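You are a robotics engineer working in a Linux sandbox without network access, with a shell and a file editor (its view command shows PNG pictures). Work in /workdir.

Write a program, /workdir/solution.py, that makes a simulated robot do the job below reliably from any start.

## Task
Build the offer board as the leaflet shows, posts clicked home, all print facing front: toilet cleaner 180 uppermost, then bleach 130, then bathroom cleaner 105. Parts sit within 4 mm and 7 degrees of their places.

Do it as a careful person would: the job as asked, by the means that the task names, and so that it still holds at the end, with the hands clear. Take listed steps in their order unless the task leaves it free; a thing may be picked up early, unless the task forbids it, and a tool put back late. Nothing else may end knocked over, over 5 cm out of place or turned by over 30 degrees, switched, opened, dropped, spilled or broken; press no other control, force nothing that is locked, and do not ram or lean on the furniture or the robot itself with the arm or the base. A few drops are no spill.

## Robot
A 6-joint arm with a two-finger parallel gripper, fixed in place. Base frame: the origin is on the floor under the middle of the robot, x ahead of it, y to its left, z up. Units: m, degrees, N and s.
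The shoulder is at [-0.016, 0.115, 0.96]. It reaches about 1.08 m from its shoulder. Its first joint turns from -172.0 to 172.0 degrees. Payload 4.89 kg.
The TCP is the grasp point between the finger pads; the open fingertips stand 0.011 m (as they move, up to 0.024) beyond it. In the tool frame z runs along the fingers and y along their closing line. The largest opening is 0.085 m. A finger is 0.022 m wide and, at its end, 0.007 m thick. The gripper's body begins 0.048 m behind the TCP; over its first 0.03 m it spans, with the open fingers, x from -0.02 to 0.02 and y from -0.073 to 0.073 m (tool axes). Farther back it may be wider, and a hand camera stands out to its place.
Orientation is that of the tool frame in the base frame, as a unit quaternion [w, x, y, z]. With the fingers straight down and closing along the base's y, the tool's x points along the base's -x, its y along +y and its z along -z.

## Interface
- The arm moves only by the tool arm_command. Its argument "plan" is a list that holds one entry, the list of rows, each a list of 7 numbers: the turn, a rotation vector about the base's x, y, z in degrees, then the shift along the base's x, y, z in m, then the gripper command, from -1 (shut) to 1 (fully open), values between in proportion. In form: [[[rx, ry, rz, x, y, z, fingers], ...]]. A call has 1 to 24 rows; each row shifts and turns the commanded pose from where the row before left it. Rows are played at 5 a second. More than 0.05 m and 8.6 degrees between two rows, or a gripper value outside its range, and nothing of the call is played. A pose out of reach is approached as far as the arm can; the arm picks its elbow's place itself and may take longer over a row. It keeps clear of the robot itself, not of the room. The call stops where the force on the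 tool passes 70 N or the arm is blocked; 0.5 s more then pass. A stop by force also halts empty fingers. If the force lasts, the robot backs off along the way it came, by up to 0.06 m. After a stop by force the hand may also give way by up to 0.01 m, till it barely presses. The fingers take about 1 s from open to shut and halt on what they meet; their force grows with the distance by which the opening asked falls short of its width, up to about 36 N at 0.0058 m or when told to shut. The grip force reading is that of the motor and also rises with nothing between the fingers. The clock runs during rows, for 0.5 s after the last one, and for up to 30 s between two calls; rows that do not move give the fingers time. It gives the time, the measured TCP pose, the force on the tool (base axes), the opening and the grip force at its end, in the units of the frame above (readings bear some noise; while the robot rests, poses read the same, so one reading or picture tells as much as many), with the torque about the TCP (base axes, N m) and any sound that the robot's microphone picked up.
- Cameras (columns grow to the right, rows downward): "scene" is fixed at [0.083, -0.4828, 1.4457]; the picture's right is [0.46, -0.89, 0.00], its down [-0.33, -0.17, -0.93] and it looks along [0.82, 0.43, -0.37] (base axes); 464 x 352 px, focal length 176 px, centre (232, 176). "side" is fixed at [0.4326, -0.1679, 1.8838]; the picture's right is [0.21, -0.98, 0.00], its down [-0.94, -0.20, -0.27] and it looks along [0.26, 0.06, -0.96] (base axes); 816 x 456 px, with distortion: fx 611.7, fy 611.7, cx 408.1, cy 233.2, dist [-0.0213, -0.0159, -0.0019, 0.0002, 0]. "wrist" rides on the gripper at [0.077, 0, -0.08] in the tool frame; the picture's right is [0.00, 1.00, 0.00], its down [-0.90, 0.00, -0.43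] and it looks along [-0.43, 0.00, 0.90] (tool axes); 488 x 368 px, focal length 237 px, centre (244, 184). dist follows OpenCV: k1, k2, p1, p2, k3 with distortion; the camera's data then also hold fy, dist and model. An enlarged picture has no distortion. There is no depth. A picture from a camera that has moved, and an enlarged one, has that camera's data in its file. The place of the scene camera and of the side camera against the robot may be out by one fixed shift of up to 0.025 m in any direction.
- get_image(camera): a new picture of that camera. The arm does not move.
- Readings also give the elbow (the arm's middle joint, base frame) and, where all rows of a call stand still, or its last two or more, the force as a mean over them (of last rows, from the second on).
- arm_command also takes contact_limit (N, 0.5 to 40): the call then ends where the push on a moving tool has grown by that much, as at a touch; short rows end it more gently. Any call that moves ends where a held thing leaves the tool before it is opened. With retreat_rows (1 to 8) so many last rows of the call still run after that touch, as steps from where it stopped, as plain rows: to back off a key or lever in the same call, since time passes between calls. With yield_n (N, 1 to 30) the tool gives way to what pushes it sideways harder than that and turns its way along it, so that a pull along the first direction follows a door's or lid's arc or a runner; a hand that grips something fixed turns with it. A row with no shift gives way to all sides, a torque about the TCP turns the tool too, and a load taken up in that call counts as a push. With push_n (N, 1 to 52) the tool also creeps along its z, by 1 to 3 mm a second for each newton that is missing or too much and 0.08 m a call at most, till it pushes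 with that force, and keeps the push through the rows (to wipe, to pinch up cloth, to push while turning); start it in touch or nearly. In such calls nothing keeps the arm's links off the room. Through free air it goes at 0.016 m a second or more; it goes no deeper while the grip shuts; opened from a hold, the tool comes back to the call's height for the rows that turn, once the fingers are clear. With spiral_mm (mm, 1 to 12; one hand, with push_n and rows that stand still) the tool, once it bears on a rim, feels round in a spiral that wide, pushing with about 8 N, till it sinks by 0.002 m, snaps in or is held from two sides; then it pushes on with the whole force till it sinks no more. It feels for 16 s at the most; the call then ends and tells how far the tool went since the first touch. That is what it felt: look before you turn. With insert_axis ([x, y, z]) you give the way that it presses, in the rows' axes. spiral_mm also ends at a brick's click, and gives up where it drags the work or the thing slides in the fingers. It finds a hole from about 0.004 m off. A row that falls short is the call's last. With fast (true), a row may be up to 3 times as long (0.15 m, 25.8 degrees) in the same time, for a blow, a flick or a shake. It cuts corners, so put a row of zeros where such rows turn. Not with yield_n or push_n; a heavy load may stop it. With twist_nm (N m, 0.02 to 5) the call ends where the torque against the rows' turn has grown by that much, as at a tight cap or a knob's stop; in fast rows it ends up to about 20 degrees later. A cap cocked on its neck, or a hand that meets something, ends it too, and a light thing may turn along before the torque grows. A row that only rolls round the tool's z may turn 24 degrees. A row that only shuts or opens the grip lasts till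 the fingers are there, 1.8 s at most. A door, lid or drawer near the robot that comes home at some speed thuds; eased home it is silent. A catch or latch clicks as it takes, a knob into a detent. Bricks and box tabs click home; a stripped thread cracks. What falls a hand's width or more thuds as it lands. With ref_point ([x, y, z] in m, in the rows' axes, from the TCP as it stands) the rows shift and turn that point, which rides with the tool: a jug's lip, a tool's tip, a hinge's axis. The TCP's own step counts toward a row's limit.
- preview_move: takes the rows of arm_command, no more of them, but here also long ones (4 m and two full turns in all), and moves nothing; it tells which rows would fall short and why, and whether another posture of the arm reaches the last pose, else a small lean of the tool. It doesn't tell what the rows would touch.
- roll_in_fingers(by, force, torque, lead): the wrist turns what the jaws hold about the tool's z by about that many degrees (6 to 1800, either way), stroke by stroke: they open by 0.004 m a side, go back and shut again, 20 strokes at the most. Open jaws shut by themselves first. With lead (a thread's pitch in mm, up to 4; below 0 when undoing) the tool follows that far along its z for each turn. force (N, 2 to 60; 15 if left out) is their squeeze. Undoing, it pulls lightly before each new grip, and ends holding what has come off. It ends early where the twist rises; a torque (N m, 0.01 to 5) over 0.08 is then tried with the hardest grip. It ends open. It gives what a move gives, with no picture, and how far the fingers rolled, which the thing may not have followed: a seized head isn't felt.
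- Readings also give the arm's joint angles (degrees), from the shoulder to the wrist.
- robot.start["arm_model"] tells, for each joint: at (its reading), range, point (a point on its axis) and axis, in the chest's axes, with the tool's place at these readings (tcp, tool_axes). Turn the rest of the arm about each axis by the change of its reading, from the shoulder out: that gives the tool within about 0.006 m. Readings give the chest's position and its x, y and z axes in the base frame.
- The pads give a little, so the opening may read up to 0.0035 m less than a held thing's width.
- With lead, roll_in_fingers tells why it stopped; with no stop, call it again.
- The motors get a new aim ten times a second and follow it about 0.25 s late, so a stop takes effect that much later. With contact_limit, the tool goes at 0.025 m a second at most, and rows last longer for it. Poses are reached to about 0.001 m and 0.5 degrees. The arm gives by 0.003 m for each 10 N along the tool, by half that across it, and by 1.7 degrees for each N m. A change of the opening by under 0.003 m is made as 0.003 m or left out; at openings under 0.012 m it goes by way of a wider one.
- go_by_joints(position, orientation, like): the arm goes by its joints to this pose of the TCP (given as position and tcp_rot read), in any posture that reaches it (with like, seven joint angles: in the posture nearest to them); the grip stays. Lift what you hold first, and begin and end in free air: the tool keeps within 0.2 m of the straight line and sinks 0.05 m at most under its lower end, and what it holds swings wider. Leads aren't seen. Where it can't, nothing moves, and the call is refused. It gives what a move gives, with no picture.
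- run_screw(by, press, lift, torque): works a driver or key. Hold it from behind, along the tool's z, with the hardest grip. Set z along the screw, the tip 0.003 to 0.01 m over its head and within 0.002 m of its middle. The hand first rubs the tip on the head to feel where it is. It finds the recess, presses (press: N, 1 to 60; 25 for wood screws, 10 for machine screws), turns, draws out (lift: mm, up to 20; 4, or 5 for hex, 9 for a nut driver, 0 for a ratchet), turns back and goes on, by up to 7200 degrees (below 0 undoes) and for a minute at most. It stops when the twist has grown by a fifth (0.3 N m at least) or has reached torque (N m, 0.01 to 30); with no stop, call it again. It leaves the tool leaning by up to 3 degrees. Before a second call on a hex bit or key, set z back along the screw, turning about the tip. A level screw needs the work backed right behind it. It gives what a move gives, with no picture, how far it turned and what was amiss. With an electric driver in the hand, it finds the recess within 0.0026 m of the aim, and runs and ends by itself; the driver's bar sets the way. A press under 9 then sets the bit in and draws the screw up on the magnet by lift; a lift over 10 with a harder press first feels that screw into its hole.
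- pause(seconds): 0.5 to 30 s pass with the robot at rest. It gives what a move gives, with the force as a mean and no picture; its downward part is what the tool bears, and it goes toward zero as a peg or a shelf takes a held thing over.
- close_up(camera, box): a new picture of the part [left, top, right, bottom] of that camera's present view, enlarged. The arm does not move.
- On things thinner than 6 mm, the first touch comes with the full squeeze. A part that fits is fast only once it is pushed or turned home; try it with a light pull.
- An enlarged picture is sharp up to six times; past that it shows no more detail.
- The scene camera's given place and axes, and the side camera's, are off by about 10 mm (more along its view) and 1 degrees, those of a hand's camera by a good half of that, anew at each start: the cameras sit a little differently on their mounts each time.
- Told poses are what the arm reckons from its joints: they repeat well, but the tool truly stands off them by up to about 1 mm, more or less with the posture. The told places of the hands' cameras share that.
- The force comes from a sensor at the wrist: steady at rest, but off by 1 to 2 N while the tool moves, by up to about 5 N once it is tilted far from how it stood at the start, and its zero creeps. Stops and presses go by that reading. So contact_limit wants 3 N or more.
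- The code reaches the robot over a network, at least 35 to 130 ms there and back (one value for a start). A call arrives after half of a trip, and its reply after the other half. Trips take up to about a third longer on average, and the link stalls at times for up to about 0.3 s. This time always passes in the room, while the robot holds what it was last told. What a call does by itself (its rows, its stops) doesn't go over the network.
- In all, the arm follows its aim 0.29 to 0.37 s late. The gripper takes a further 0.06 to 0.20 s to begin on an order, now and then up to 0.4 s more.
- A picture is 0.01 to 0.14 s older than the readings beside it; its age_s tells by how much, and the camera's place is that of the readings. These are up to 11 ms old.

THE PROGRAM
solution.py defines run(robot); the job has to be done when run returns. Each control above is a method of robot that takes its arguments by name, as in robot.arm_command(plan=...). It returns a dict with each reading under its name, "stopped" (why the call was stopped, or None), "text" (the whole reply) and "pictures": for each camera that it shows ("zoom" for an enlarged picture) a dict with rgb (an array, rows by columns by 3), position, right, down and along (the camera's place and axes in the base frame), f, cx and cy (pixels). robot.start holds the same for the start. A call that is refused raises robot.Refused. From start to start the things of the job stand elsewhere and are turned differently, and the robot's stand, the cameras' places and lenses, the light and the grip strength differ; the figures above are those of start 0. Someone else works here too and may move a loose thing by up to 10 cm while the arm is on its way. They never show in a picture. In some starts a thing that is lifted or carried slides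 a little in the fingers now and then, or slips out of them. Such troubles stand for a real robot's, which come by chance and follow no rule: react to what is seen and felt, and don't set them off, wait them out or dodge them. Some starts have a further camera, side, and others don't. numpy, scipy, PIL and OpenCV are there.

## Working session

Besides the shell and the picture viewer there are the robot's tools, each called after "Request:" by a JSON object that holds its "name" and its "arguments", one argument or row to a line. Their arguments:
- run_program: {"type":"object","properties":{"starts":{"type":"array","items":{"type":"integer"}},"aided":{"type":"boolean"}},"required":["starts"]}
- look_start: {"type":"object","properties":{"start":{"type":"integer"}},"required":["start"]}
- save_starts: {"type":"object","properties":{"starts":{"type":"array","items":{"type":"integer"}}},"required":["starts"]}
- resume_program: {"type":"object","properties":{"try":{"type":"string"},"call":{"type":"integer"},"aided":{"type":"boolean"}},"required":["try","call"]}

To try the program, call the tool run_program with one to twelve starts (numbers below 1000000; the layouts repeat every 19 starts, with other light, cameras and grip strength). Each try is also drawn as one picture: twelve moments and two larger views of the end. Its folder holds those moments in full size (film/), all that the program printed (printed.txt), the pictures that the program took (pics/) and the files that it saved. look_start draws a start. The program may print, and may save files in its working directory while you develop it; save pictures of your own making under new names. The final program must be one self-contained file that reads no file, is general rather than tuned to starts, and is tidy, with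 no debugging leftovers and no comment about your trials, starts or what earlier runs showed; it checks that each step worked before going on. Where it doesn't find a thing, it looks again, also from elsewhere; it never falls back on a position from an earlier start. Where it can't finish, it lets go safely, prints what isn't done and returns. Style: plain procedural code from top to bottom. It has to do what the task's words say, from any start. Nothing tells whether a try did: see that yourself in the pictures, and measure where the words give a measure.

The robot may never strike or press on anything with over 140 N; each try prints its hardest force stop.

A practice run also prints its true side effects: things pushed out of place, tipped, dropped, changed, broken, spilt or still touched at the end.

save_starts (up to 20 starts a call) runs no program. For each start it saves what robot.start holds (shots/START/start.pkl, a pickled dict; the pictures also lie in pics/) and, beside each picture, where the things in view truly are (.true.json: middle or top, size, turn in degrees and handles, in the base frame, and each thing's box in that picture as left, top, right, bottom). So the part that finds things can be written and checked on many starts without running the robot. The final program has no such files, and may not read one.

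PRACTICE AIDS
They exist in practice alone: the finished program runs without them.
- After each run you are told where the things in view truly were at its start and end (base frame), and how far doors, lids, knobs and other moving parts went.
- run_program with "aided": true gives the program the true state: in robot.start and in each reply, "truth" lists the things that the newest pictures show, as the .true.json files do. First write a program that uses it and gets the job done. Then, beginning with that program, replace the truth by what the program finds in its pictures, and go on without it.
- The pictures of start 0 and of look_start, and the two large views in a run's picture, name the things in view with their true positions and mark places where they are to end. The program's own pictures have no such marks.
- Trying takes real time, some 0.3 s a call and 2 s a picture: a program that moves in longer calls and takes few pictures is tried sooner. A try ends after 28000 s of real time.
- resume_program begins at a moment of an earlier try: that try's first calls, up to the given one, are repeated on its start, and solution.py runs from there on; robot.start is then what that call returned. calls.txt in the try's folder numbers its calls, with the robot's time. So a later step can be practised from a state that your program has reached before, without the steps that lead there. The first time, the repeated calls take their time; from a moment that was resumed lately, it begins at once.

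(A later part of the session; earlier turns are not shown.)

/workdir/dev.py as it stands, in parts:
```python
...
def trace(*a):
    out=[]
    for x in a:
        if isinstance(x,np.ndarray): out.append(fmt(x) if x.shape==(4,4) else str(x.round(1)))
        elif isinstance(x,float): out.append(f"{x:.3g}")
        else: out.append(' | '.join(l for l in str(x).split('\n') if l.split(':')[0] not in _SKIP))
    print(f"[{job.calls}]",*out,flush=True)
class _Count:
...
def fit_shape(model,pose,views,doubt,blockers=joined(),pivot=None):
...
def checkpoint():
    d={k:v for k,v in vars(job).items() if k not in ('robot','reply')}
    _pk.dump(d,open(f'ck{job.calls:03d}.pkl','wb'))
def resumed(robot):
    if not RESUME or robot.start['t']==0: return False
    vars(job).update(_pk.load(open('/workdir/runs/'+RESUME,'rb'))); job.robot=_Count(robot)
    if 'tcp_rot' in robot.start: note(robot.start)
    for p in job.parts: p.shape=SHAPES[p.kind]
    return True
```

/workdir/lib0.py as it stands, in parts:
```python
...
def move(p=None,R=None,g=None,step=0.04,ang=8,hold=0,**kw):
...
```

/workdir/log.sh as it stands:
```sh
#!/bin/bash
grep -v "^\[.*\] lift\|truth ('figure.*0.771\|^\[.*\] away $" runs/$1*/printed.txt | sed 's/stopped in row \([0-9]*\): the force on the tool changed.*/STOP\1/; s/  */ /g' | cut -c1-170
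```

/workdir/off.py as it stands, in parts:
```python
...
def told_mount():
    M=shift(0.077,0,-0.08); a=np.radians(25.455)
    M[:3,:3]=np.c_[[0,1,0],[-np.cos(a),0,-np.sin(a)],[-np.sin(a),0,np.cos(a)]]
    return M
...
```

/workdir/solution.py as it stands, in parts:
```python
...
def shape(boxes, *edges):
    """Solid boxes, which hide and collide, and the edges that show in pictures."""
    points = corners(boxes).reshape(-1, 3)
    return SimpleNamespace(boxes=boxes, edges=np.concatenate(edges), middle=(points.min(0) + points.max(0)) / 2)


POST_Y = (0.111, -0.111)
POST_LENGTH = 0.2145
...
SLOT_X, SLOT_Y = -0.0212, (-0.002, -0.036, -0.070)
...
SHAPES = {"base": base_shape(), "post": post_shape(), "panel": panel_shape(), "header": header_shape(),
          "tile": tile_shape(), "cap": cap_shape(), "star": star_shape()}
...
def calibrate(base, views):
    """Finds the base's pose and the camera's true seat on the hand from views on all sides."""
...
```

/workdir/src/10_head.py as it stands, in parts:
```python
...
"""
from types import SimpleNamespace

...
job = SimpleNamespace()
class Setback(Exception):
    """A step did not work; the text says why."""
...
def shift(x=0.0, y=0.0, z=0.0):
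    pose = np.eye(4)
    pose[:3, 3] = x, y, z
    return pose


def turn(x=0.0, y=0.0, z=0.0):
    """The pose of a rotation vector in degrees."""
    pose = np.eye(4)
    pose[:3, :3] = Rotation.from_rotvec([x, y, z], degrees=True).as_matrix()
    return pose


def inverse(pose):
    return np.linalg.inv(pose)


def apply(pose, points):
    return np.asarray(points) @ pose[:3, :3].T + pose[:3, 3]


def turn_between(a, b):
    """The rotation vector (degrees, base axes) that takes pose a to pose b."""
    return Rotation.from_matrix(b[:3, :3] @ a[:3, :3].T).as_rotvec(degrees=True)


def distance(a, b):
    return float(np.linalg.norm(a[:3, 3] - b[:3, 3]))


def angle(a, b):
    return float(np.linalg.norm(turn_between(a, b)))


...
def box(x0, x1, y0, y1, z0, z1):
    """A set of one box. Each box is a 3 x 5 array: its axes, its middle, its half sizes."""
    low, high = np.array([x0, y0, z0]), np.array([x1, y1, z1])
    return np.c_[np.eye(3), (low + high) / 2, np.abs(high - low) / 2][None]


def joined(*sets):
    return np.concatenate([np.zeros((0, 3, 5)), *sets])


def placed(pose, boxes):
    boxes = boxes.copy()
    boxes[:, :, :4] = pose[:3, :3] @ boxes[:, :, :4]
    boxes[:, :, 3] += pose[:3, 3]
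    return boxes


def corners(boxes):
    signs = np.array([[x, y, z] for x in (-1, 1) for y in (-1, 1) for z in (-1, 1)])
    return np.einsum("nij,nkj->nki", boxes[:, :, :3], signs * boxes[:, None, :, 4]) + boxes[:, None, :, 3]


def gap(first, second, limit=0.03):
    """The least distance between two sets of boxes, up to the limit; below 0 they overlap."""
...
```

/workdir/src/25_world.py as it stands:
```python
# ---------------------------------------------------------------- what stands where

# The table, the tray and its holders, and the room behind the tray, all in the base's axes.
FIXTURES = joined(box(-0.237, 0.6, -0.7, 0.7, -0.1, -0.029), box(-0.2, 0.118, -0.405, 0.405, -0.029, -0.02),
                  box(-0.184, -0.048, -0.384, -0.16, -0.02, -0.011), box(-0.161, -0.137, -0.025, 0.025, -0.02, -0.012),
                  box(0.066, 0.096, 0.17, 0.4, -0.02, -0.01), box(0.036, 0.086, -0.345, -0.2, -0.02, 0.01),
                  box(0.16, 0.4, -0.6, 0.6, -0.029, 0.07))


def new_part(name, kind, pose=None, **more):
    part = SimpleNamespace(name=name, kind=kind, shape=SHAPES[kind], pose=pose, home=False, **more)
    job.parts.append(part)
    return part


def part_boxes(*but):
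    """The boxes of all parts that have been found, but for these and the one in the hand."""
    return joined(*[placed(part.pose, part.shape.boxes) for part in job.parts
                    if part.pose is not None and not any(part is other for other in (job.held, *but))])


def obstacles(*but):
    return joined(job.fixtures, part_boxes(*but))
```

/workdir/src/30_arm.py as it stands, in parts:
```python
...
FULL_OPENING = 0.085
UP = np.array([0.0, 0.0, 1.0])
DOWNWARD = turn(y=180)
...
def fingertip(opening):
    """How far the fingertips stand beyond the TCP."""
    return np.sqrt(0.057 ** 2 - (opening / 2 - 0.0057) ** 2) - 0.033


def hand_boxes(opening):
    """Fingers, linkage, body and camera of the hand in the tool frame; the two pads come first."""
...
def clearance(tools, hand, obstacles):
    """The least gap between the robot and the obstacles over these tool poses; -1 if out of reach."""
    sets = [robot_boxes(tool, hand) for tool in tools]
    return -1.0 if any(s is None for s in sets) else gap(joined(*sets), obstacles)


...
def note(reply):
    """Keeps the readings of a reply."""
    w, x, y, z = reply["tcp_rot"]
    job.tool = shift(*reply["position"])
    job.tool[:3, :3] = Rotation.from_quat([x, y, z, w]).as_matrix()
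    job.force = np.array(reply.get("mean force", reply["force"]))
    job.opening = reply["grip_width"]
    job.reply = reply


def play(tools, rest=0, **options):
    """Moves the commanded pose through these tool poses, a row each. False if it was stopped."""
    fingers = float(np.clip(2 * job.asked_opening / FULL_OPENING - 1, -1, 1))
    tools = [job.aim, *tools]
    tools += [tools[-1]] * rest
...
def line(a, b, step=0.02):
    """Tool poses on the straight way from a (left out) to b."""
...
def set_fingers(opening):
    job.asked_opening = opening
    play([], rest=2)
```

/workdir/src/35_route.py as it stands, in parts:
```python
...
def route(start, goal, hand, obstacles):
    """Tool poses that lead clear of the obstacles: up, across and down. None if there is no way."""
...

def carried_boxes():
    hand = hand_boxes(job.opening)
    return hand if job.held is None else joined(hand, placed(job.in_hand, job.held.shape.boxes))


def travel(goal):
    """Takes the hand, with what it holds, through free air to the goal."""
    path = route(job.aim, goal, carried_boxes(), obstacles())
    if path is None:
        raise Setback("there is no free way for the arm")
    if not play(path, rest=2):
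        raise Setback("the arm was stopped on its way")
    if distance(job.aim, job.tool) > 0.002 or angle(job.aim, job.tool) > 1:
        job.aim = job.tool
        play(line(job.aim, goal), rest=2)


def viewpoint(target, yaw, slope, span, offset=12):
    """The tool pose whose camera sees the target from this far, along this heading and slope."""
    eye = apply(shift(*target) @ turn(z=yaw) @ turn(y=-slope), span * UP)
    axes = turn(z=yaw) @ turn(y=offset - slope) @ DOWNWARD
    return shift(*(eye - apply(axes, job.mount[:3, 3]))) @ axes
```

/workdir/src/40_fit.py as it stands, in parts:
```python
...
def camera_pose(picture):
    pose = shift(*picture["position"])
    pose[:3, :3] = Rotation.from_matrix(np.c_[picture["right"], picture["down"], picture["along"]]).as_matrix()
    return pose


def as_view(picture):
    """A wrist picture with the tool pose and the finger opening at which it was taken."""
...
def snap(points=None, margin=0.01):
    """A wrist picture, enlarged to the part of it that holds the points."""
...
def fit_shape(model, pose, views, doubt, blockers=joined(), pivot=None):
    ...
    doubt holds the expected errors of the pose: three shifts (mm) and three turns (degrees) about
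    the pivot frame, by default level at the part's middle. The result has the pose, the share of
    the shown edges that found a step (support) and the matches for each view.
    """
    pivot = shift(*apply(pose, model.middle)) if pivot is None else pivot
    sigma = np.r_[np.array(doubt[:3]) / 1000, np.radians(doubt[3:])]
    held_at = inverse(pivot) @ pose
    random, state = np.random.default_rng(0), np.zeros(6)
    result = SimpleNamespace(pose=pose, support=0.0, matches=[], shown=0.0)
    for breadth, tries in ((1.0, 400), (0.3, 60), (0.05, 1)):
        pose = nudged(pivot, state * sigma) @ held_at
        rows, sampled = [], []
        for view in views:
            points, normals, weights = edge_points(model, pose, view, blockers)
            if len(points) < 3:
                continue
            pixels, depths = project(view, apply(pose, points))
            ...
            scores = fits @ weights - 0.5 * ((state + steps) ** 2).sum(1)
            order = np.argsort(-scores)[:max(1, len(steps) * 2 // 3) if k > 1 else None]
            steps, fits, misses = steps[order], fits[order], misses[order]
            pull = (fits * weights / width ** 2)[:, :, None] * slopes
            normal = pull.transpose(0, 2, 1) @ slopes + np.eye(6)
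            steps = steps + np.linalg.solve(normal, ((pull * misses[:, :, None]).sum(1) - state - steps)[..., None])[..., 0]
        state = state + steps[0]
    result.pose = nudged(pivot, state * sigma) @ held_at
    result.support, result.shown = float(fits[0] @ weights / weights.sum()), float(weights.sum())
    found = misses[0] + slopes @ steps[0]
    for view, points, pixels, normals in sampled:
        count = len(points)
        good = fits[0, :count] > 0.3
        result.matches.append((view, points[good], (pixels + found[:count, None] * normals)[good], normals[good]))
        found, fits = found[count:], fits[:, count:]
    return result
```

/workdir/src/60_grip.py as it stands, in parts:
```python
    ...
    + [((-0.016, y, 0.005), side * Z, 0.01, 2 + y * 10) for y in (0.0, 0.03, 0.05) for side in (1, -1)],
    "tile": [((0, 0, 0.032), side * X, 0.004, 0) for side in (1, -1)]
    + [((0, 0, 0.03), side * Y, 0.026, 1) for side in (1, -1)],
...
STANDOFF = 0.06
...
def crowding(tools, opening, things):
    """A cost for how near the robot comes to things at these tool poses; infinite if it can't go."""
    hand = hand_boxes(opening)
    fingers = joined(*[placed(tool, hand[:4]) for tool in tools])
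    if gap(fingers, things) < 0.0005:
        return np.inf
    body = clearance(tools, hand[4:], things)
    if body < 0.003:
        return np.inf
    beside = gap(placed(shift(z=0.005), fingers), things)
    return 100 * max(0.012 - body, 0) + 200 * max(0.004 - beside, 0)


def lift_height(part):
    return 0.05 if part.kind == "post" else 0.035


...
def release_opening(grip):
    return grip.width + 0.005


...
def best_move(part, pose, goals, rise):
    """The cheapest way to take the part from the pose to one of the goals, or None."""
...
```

```bash
cd /workdir; python3 - <<'E'
s=open('src/30_arm.py').read()
s=s.replace('''    job.reply = reply
''','''    job.reply = reply
    job.clicked |= any(word in reply["text"].partition("heard:")[2] for word in ("snap", "click"))
    if job.held and job.opening < 0.4 * job.move.grip.width:
        part, job.held, job.aim = job.held, None, job.tool
        part.pose, part.last_seen = None, (job.tool @ job.in_hand)[:3, 3]
        raise Setback("it slipped out of the fingers")
''')
s=s.replace('''    job.asked_opening = opening
    play([], rest=2)
''','''    job.asked_opening = opening
    play([], rest=3)
''')
open('src/30_arm.py','w').write(s)

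s=open('src/35_route.py').read()
a=s.index('def carried_boxes'); b=s.index('def viewpoint')
s=s[:a]+'''def carried_boxes():
    """The hand and what it holds, the latter also as low as it may slide."""
    hand = joined(hand_boxes(job.opening), hand_boxes(job.asked_opening)[:9])
    if job.held is None:
        return hand
    sunk = shift(*job.tool[2, :3] * -0.012) @ job.in_hand
    return joined(hand, placed(job.in_hand, job.held.shape.boxes), placed(sunk, job.held.shape.boxes))


def travel(goal):
    """Takes the hand through free air to the goal, feeling its way where it passes near things."""
    hand, things = carried_boxes(), obstacles()
    path = route(job.aim, goal, hand, things)
    if path is None:
        raise Setback("there is no free way for the arm")
    near = [clearance([pose], hand, things) < 0.016 for pose in [job.aim] + path]
    steps = [(near[k] or near[k + 1], pose) for k, pose in enumerate(path)]
    for guarded, group in groupby(steps, key=lambda step: step[0]):
        if not play([pose for _, pose in group], rest=1, **({"contact_limit": 10} if guarded else {})):
            raise Setback("the arm was stopped on its way")
    if distance(job.aim, job.tool) > 0.0025 or angle(job.aim, job.tool) > 1:
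        job.aim = job.tool
        feel_to(goal, 10)


def feel_to(goal, limit, rest=1):
    """A straight move that must meet nothing."""
    if not play(line(job.aim, goal, 0.005), rest=rest, contact_limit=limit):
        raise Setback("the hand met something")


'''+s[b:]
open('src/35_route.py','w').write(s)

s=open('src/10_head.py').read()
s=s.replace("from types import","from itertools import groupby\nfrom types import")
open('src/10_head.py','w').write(s)

s=open('src/40_fit.py').read()
s=s.replace("support=0.0, matches=[], shown=0.0)","support=0.0, evidence=0.0, matches=[])")
s=s.replace("    result.support, result.shown = float(fits[0] @ weights / weights.sum()), float(weights.sum())\n","    result.support, result.evidence = float(fits[0] @ weights / weights.sum()), float((fits[0] - 0.3) @ weights)\n")
open('src/40_fit.py','w').write(s)

s=open('src/60_grip.py').read()
s=s.replace('''"tile": [((0, 0, 0.032), side * X, 0.004, 0) for side in (1, -1)]''','''"tile": [((0, 0, z), side * X, 0.004, cost) for z, cost in ((0.03, 0), (0.034, 0.3)) for side in (1, -1)]''')
s=s.replace("hand[:4]","hand[:6]").replace("hand[4:]","hand[6:]")
s=s.replace("    beside = gap(placed(shift(z=0.005), fingers), things)\n    return 100 * max(0.012 - body, 0) + 200 * max(0.004 - beside, 0)",
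"    beside = gap(placed(shift(z=0.005), fingers), things)\n    return 100 * max(0.012 - body, 0) + 200 * max(0.004 - beside, 0) + 300 * max(0.002 - closest, 0)")
s=s.replace("    if gap(fingers, things) < 0.0005:\n","    closest = gap(fingers, things)\n    if closest < 0.0003:\n")
open('src/60_grip.py','w').write(s)

s=open('src/25_world.py').read()
a=s.index('def new_part'); b=s.index('def part_boxes')
s=s[:a]+'''def new_part(name, kind, parent=None, seat=None, entry=0.0, **more):
    """A part ends at its seat in the parent's axes, which lies by entry under where it first touches."""
    part = SimpleNamespace(name=name, kind=kind, shape=SHAPES[kind], parent=parent, seat=seat, entry=entry,
                           pose=None, last_seen=None, home=False, **more)
    job.parts.append(part)
    return part


def move_part(part, pose):
    """Corrects the pose of a part, and that of all that is built onto it."""
    for child in job.parts:
        if child.parent is part and child.home:
            move_part(child, pose @ inverse(part.pose) @ child.pose)
    part.pose = pose


def goal_of(part):
    parent = part.parent
    return (parent.pose if parent.home else goal_of(parent)) @ part.seat


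def points_of(part, pose=None):
    return corners(placed(part.pose if pose is None else pose, part.shape.boxes)).reshape(-1, 3)


'''+s[b:]
open('src/25_world.py','w').write(s)
E
cat > src/70_handle.py <<'E'
# ---------------------------------------------------------------- taking and fitting one part

HOVER = 0.03
SEARCH = [(0, 0), (1.3, 0), (-1.3, 0), (0, 1.5), (0, -1.5), (1.3, 1.5), (-1.3, -1.5), (1.3, -1.5), (-1.3, 1.5)]


def pick(part, move):
    """Looks at the part from just above the grip, takes it and lifts it."""
    grip, job.move, job.asked_opening = move.grip, move, move.opening
    travel(part.pose @ grip.tool @ shift(z=-STANDOFF))
    fit = fit_shape(part.shape, part.pose, [snap(points_of(part), 0.025)], (2, 2, 0.5, 0.3, 0.3, 1.5), obstacles(part))
    trace("before grip", fit.support, fit.evidence, inverse(part.pose) @ fit.pose)
    part.pose = fit.pose
    tool = part.pose @ grip.tool
    feel_to(tool @ inverse(job.tool) @ job.aim, 6)
    trace("at grip", inverse(tool) @ job.tool)
    set_fingers(0.0)
    trace("gripped", job.opening, job.reply["gripper_force"], job.force)
    if not -0.004 < job.opening - grip.width < 0.002 or job.opening < 0.002:
        raise Setback("the fingers did not close on it as expected")
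    job.in_hand = shift(*(inverse(job.tool) @ tool)[:3, 3] * (1, 0, 1)) @ inverse(grip.tool)
    job.held = part
    feel_to(shift(z=lift_height(part)) @ job.aim, 25)


def measure_in_hand(view):
    """Finds how the held part sits in the fingers; it may have slid down and turned."""
    part, pose = job.held, view.tool @ job.in_hand
    pivot = view.tool @ shift(z=fingertip(job.opening) - 0.007)
    firm = fit_shape(part.shape, pose, [view], (1, 0.5, 1, 0.5, 1, 0.5), obstacles(), pivot)
    fits = [fit_shape(part.shape, shift(z=-sunk) @ pose, [view], (2, 0.5, 3, 0.5, 4, 0.5), obstacles(), pivot)
            for sunk in (0.003, 0.009, 0.015, 0.021)]
    slid = max(fits, key=lambda fit: fit.evidence)
    best = slid if slid.evidence > 1.15 * firm.evidence + 1 else firm
    trace("in hand", firm.support, firm.evidence, inverse(pose) @ firm.pose, "slid" if best is slid else "", slid.support, slid.evidence, inverse(pose) @ slid.pose)
    job.in_hand = inverse(view.tool) @ best.pose


def measure_parent(part, view):
    """Corrects the pose of what the held part goes into."""
    parent = part.parent
    blockers = joined(obstacles(parent), placed(view.tool @ job.in_hand, part.shape.boxes))
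    fit = fit_shape(parent.shape, parent.pose, [view], (1, 1, 0.3, 0.15, 0.15, 0.3), blockers)
    trace("parent", fit.support, fit.evidence, inverse(parent.pose) @ fit.pose)
    move_part(parent, fit.pose)


def settle(pose):
    """Brings the held part to the pose, from a little above, again till its foot is right."""
    target = pose @ inverse(job.in_hand)
    foot = lambda: (job.tool @ job.in_hand)[:3, 3]
    if angle(job.tool, target) > 0.45:
        aim = target @ inverse(job.tool) @ job.aim
    else:
        aim = shift(*(pose[:3, 3] - foot())) @ job.aim
    for _ in range(4):
        above = shift(z=0.005) @ aim
        if not play(line(job.aim, above, 0.005) + line(above, aim, 0.003), rest=2, contact_limit=5):
            raise Setback("it touched too early")
        miss = pose[:3, 3] - foot()
        trace("settle", miss * 1000, turn_between(job.tool, target))
        if np.linalg.norm(miss[:2]) < 0.0005:
            return
        aim = shift(*0.8 * miss) @ aim


def height_over(goal):
    return (job.tool @ job.in_hand)[2, 3] - goal[2, 3]


def press(force, free, till_click=False):
    """Pushes down in short steps, giving way sideways, till the force is reached or the hand has sunk."""
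    start = job.tool[2, 3]
    for _ in range(16):
        load = job.force - free
        if load[2] > force or start - job.tool[2, 3] > 0.004 or (till_click and job.clicked):
            return
        aside = np.clip(0.00012 * load[:2] * (np.abs(load[:2]) > 2), -0.001, 0.001)
        play([shift(*aside, -0.002) @ job.aim], rest=2)
        trace("press", (job.tool[2, 3] - start) * 1000, job.force - free, job.reply["text"])


def ease_off(free):
    """Takes the push off without lifting the hand."""
    play(line(job.aim, shift(z=max(job.tool[2, 3] - job.aim[2, 3], 0)) @ job.aim, 0.004), rest=2)


def lower(goal, near_enough):
    """Lowers the held part till it bears. True if that is at the goal's height."""
    free = job.force
    for _ in range(5):
        if height_over(goal) > -0.002:
            play(line(job.aim, shift(z=-height_over(goal) - 0.004) @ job.aim, 0.004), contact_limit=4)
        stopped_at = height_over(goal)
        trace("down", inverse(goal) @ job.tool @ job.in_hand, job.force - free, job.reply["text"])
        press(3 if stopped_at < near_enough else 8, free)
        if height_over(goal) < near_enough or height_over(goal) > stopped_at - 0.001:
            break
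    ease_off(free)
    return height_over(goal) < near_enough


def let_go():
    part, job.held = job.held, None
    part.pose = job.tool @ job.in_hand
    set_fingers(release_opening(job.move.grip))
    feel_to(job.aim @ shift(z=-STANDOFF), 8)


def insert(part):
    """Carries the held part over its place, lines it up and lowers it home."""
    flip = inverse(goal_of(part)) @ job.move.goal
    flip = turn(z=180) if flip[0, 0] < 0 else np.eye(4)
    goal = lambda: goal_of(part) @ flip
    travel(shift(z=part.entry + HOVER) @ goal() @ inverse(job.in_hand))
    view = snap(np.r_[points_of(part, job.tool @ job.in_hand), [apply(goal(), part.entry * UP)]], 0.015)
    measure_in_hand(view)
    measure_parent(part, view)
    for aside in SEARCH:
        settle(shift(z=part.entry + 0.004) @ goal() @ shift(*np.array(aside) / 1000))
        if lower(goal(), min(part.entry / 2, 0.005)):
            break
    else:
        raise Setback("it does not go in")
    trace("seated", inverse(goal()) @ job.tool @ job.in_hand)
    if PRESS.get(part.kind):
        free = job.force
        press(PRESS[part.kind], free)
        ease_off(free)
    let_go()
    part.pose = goal()


def push_home(part, top, force):
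    """Pushes on the top of a part with the shut fingers."""
    job.asked_opening, job.clicked = 0.0, False
    tool = shift(*apply(part.pose, top) + fingertip(0) * UP) @ job.base.pose @ shift(*-job.base.pose[:3, 3] * 0) 
    tool = job.base.pose @ DOWNWARD
    tool[:3, 3] = apply(part.pose, top) + fingertip(0) * UP
    travel(shift(z=0.025) @ tool)
    play([], rest=2)
    free = job.force
    play(line(job.aim, shift(z=-0.004) @ tool @ inverse(job.tool) @ shift(z=0) @ job.aim, 0.004), contact_limit=5)
    trace("touch", (job.tool[2, 3] - tool[2, 3]) * 1000)
    press(force, free, till_click=True)
    play(line(job.aim, shift(z=0.04) @ tool, 0.008), rest=1)


def check(part):
    view = snap(points_of(part), 0.015)
    tilt = 3 if part.kind in ("tile", "star") else 0.5
    fit = fit_shape(part.shape, part.pose, [view], (0.7, 1.2, 1, 0.5, tilt, 0.7), obstacles(part), part.pose)
    trace("left", fit.support, fit.evidence, inverse(part.pose) @ fit.pose)
    if part.kind == "panel":
        part.pose = part.pose @ shift(y=(inverse(part.pose) @ fit.pose)[1, 3])
    part.home = True


E
cat > /tmp/main0.py <<'E'
PRESS={'cap':20,'star':15}
def run(robot):
    if resumed(robot): return build_all(robot)
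    job.calls=0; job.robot=_Count(robot); job.held=None; job.clicked=False; note(robot.start); job.aim=job.tool; job.asked_opening=FULL_OPENING
    pic=robot.start['pictures']['wrist']
    job.told_mount=inverse(job.tool)@camera_pose(pic); job.mount=job.told_mount.copy(); job.lens=as_view(pic)
    job.parts=[]
    B=shift(0.762,-0.102,0.769); views=[]
    job.fixtures=joined(placed(B,FIXTURES),placed(B,box(0.04,0.08,-0.34,-0.2,0,0.2)),placed(B,box(-0.2,0.1,-0.4,0.4,0,0.06)))
    for y,aim,yaw,slope,span in [(0,0,0,40,.37),(0,0,-85,15,.37),(0.24,0,0,10,.42),(-0.24,0,0,10,.42),(0,0,85,15,.37),(0.111,0.111,85,12,0.22),(0.111,.111,-85,12,0.22),(-0.111,-.111,-85,12,0.22),(-0.111,-.111,0,20,0.22)]:
        T=viewpoint(apply(B,[0,y,0]),yaw,slope,span)
        try: travel(T)
        except Setback as e: print('skip',y,yaw,e); continue
        views.append(snap(corners(placed(B,SHAPES['base'].boxes)) if span>0.3 else apply(B,[[0,aim,0]]),0.015 if span>0.3 else 0.06))
    B,s,r=calibrate(B,views); trace('base',B,inverse(job.told_mount)@job.mount,s,r)
    job.fixtures=placed(B,FIXTURES); job.dump=True
    base=job.base=new_part('base','base'); base.pose=B; base.home=True
    def add(n,k,pose,parent,seat,entry): p=new_part(n,k,parent,seat,entry); p.pose=B@pose; return p
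    posts=[add('post','post',shift(0.06,y0,-0.018),base,shift(0,y,-0.014),0.014) for y0,y in zip((-0.225,-0.32),POST_Y)]
    gx=(-0.165,-0.117,-0.069); gy=(-0.185,-0.243,-0.301,-0.359); grid=[(x,y) for x in gx for y in gy]
    for i,(n,P,ts) in enumerate((('orange',shift(-0.077,0.285,-0.02),(0,4,3)),('blue',shift(0.001,0.285,-0.02),(5,7,9)),('teal',shift(-0.166,0.339,-0.02)@turn(z=-16)@shift(0.013),(11,2,10)))):
        pn=add(n,'panel',P,base,shift(z=0.05*i+0.002),0.1985-0.05*i)
        for j,t in enumerate(ts): add(f'tile{j}','tile',shift(*grid[t],-0.018),pn,shift(SLOT_X,SLOT_Y[j],0.003),0.007)
    h=add('header','header',shift(0.08,0.285,-0.018),base,shift(z=0.152),0.0485)
    add('cap','cap',shift(-0.029,-0.263,-0.02)@turn(z=-54),posts[1],shift(z=POST_LENGTH-0.008),0.008)
    add('star','star',shift(-0.15,0,-0.018),h,shift(z=0.053-0.012),0.012)
    build_all(robot)
def build_all(robot):
    for p in job.parts:
        if p.home: continue
        checkpoint(); trace('=====',p.name); g=goal_of(p)
        m=best_move(p,p.pose,[g]+([g@turn(z=180)] if p.kind in('post','cap') else []),p.entry+HOVER)
        trace('move',m.cost,(m.goal@m.grip.tool)[:3,0],(m.goal@m.grip.tool)[:3,2]*57.3,m.grip.tool[:3,3]*1000)
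        try:
            pick(p,m); insert(p)
            if p.kind=='post': push_home(p,POST_LENGTH*UP,50)
            check(p)
        except Setback as err:
            trace(err, job.reply['text']); robot.get_image(camera='side'); robot.pause(seconds=2); robot.get_image(camera='side'); print(_T); return
    checkpoint(); print(_T)
E
cat src/*.py dev.py /tmp/main0.py > solution.py; python3 -m py_compile solution.py
```

```text
(no output)
```

Request:
{"name": "run_program", "arguments": {
  "starts": [0]
}}

```text
start 0: the program crashed; ended at 289 s after 135 calls; force stops 0; side effects: none; picture: runs/016_start0/film.png
truly, at the start (base frame, m): orange offer panel middle [0.672, 0.183, 0.774], turned -90.0 degrees; figure one tile middle [0.645, -0.345, 0.771], turned -90.0 degrees; figure zero tile middle [0.693, -0.403, 0.771], turned -90.0 degrees; figure five tile middle [0.597, -0.461, 0.771], turned -90.0 degrees; blue offer panel middle [0.75, 0.183, 0.774], turned -90.0 degrees; figure one tile middle [0.597, -0.287, 0.771], turned -90.0 degrees; figure three tile middle [0.645, -0.461, 0.771], turned -90.0 degrees; figure zero tile middle [0.693, -0.345, 0.771], turned -90.0 degrees; teal offer panel middle [0.596, 0.237, 0.774], turned -106.0 degrees; figure one tile middle [0.693, -0.461, 0.771], turned -90.0 degrees; figure eight tile middle [0.597, -0.403, 0.771], turned -90.0 degrees; figure zero tile middle [0.645, -0.287, 0.771], turned -90.0 degrees; yellow header panel middle [0.842, 0.183, 0.777], turned -90.0 degrees; post cap middle [0.85, 0.029, 0.757], turned -41.0 degrees; post cap middle [0.733, -0.365, 0.757], turned -144.0 degrees; red star middle [0.612, -0.102, 0.788], turned -90.0 degrees
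truly, at the end (base frame, m): orange offer panel middle [0.749, -0.103, 0.796], turned -90.0 degrees; figure one tile middle [0.645, -0.345, 0.771], turned -90.0 degrees; figure zero tile middle [0.693, -0.403, 0.771], turned -90.0 degrees; figure five tile middle [0.597, -0.461, 0.771], turned -90.0 degrees; blue offer panel middle [0.75, 0.183, 0.774], turned -90.0 degrees; figure one tile middle [0.74, -0.104, 0.794], turned -90.0 degrees; figure three tile middle [0.645, -0.461, 0.771], turned -90.0 degrees; figure zero tile middle [0.693, -0.345, 0.771], turned -90.0 degrees; teal offer panel middle [0.597, 0.237, 0.774], turned -106.0 degrees; figure one tile middle [0.693, -0.461, 0.771], turned -90.0 degrees; figure eight tile middle [0.597, -0.403, 0.771], turned -90.0 degrees; figure zero tile middle [0.74, -0.139, 0.794], turned -90.0 degrees; yellow header panel middle [0.842, 0.183, 0.777], turned -90.0 degrees; post cap middle [0.85, 0.029, 0.757], turned -41.0 degrees; post cap middle [0.733, -0.365, 0.757], turned -144.0 degrees; red star middle [0.612, -0.102, 0.788], turned -90.0 degrees
 [ 0.9 -0.4  2.7][-0.5  0.2  0. ] [0.3 0.2 0.9] stopped in row 4: the force on the tool changed by as much as was asked; the commanded pose now lies on the row's line, as far along as the tool got
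[92] press -0.4 [0.1 1.5 3.4] 
[93] seated [ 0.7 -0.8  2.8][-0.4 -0.1  0.1]
[96] left 0.565 17.7 [ 0.3 -0.  -0.6][ 0.1 -0.2  0. ]
[96] ===== tile0
[96] move 1 [-1.  0. -0.] [  0.   -0.  -57.3] [ 0.   0.  46.5]
[100] before grip 0.691 9.74 [-0.5  0.  -0.7][ 0.  -0.1 -0. ]
[101] at grip [-0.9 -1.  -0.8][0.3 0.  0.1]
[102] gripped 0.026 36 [ 0.2 -0.   0.3]
[107] in hand 0.461 4.56 [-1.5  0.4 -0.9][-0.1  0.9 -0.1] slid 0.597 8.46 [ 0.8 -0.4 -5.6][0.  3.  0.2]
[107] parent 0.35 3.12 [ 0.6  0.  -0.2][ 0.  0. -0.]
[108] settle [ 0.6  0.1 -0.2] [-0.2 -0.2 -0.1]
[109] settle [-0.1 -0.   0.5] [-0.2 -0.2 -0.1]
[110] down [ 0.3 -0.1 -4. ][0.2 0.  0.1] [0.5 0.2 0.2] 
[111] press -0.5 [-0.3  0.6  3.2] 
[112] seated [ 0.1 -0.1 -4.5][0.2 0.2 0.1]
[115] left 0.811 14.7 [-0.4  0.4 -0.3][-0.  -3.4  0. ]
[115] ===== tile1
[115] move 1.19 [ 0.   1.  -0.1] [  0.   -5.  -57.1] [ 0.   1.5 46.8]
[118] before grip 0.784 12.5 [-0.1  1.1 -0.1][ 0.   0.1 -0.6]
[119] at grip [-0.6  0.  -1.1][-0.2  0.  -0.1]
[120] gripped 0.0048 33.4 [-0.1  0.3  1.5]
[125] in hand 0.598 8.56 [ 0.4 -1.1  0. ][-1.3 -0.3 -0.1]  0.564 7.63 [ 0.5  1.2 -0.1][ 1.4 -0.4 -0.3]
[125] parent 0.592 10.2 [-0.6 -0.3 -0. ][-0. -0.  0.]
[126] settle [ 0.2  0.5 -0.7] [ 0.6 -0.2  0.1]
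[127] settle [-0.7 -0.1  0.2] [ 0.2 -0.3  0.1]
[128] settle [ 0.7 -0.8 -0.2] [ 0.2 -0.3  0.1]
[129] settle [0.1 0.5 0. ] [ 0.2 -0.3  0.1]
[130] down [ 0.6 -0.6  0.2][-0.2  0.3 -0.1] [0.3 0.4 0.1] stopped in row 4: the force on the tool changed by as much as was asked; the commanded pose now lies on the row's line, as far along as the tool got
[131] press 0 [-0.7  1.1  4. ] 
[132] seated [ 0.6 -0.6  0.2][-0.2  0.3 -0.1]
[135] left 0.801 13.4 [ 0.7  0.2 -0.3][-0.  -2.5 -0.1]
[135] ===== tile2
Traceback (most recent call last):
  File "solution.py", line 964, in run
    build_all(robot)
    ~~~~~~~~~^^^^^^^
  File "solution.py", line 970, in build_all
    trace('move',m.cost,(m.goal@m.grip.tool)[:3,0],(m.goal@m.grip.tool)[:3,2]*57.3,m.grip.tool[:3,3]*1000)
                 ^^^^^^
AttributeError: 'NoneType' object has no attribute 'cost'
```

```bash
cd /workdir; ./log.sh 016 | grep -v "settle\|relaxed\|released\|at grip\|gripped\| press "
```

```text
[23] base [ 761.9 -102.3 770.9][-0. -0.1 -0. ] [4.3 7.2 0.4][-0.4 -0.4 0.2] 0.665 0.201
[23] ===== post
[23] move 0 [-1. 0. -0.] [ 0.1 -0. -57.3] [ 0. 0. 206.7]
[25] before grip 0.69 16.6 [ 0.4 0. -0.1][ 0. 0.1 -0.5]
[31] in hand 0.755 19.9 [-1.4 0. -2.9][ 0. 0.4 -0.1] 0.778 20.9 [-1.3 -0. -3.4][ 0. 0.5 -0.2]
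[31] parent 0.856 7.81 [-0.2 -0.1 -0. ][-0. 0. -0.1]
[35] down [ 0.5 -0.4 1.6][-0.1 0.3 0. ] [-0. -0.1 1.3] STOP6
[37] seated [ 0.6 -0.4 1.7][-0.1 0.3 0. ]
[42] touch 1.86
[50] left 0.76 21.3 [-0.1 0.1 -0.4][-0. 0.2 0.1]
[50] ===== post
[50] move 0.0833 [-1. 0. -0.1] [ 5. -0. -57.1] [ -1.5 0. 206.6]
[52] before grip 0.72 16.8 [ 0.5 -0.3 0. ][-0.1 -0. -0.8]
[58] in hand 0.717 14.4 [-0.9 -0. 0. ][ 0. 0.3 -0. ] 0.719 14.5 [-0.9 -0. -0.1][ 0. 0.4 -0. ]
[58] parent 0.809 7.15 [0.2 0.1 0. ][-0. -0. 0.1]
[61] down [ 0.4 -0.5 1.5][0. 0.2 0.2] [ 0.6 -0.7 1.8] STOP6
[63] seated [ 0.5 -0.4 1.5][0. 0.2 0.2]
[68] touch 2.01
[78] left 0.74 20.5 [-0.3 0.1 -0.9][-0. 0.3 0.5]
[78] ===== orange
[78] move 0 [-0. -1. 0.] [ 0. -0. -57.3] [ 0. 18. 48.9]
[81] before grip 0.547 17.2 [ 0.5 -0.9 -0. ][ 0.1 -0.2 -0.1]
[87] in hand 0.579 15.9 [ 0.2 0.1 -1. ][ 0.6 -0.2 0.1] 0.587 16.3 [ 0.1 0.5 -2. ][ 1.1 -0.1 0.1]
[87] parent 0.594 2.35 [-0.2 -0.1 -0. ][-0. 0. 0.]
[91] down [ 0.9 -0.4 2.7][-0.5 0.2 0. ] [0.3 0.2 0.9] STOP4
[93] seated [ 0.7 -0.8 2.8][-0.4 -0.1 0.1]
[96] left 0.565 17.7 [ 0.3 -0. -0.6][ 0.1 -0.2 0. ]
[96] ===== tile0
[96] move 1 [-1. 0. -0.] [ 0. -0. -57.3] [ 0. 0. 46.5]
[100] before grip 0.691 9.74 [-0.5 0. -0.7][ 0. -0.1 -0. ]
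[107] in hand 0.461 4.56 [-1.5 0.4 -0.9][-0.1 0.9 -0.1] slid 0.597 8.46 [ 0.8 -0.4 -5.6][0. 3. 0.2]
[107] parent 0.35 3.12 [ 0.6 0. -0.2][ 0. 0. -0.]
[110] down [ 0.3 -0.1 -4. ][0.2 0. 0.1] [0.5 0.2 0.2] 
[112] seated [ 0.1 -0.1 -4.5][0.2 0.2 0.1]
[115] left 0.811 14.7 [-0.4 0.4 -0.3][-0. -3.4 0. ]
[115] ===== tile1
[115] move 1.19 [ 0. 1. -0.1] [ 0. -5. -57.1] [ 0. 1.5 46.8]
[118] before grip 0.784 12.5 [-0.1 1.1 -0.1][ 0. 0.1 -0.6]
[125] in hand 0.598 8.56 [ 0.4 -1.1 0. ][-1.3 -0.3 -0.1] 0.564 7.63 [ 0.5 1.2 -0.1][ 1.4 -0.4 -0.3]
[125] parent 0.592 10.2 [-0.6 -0.3 -0. ][-0. -0. 0.]
[130] down [ 0.6 -0.6 0.2][-0.2 0.3 -0.1] [0.3 0.4 0.1] STOP4
[132] seated [ 0.6 -0.6 0.2][-0.2 0.3 -0.1]
[135] left 0.801 13.4 [ 0.7 0.2 -0.3][-0. -2.5 -0.1]
[135] ===== tile2
Traceback (most recent call last):
 File "solution.py", line 964, in run
 build_all(robot)
 ~~~~~~~~~^^^^^^^
 File "solution.py", line 970, in build_all
 trace('move',m.cost,(m.goal@m.grip.tool)[:3,0],(m.goal@m.grip.tool)[:3,2]*57.3,m.grip.tool[:3,3]*1000)
 ^^^^^^
AttributeError: 'NoneType' object has no attribute 'cost'
```

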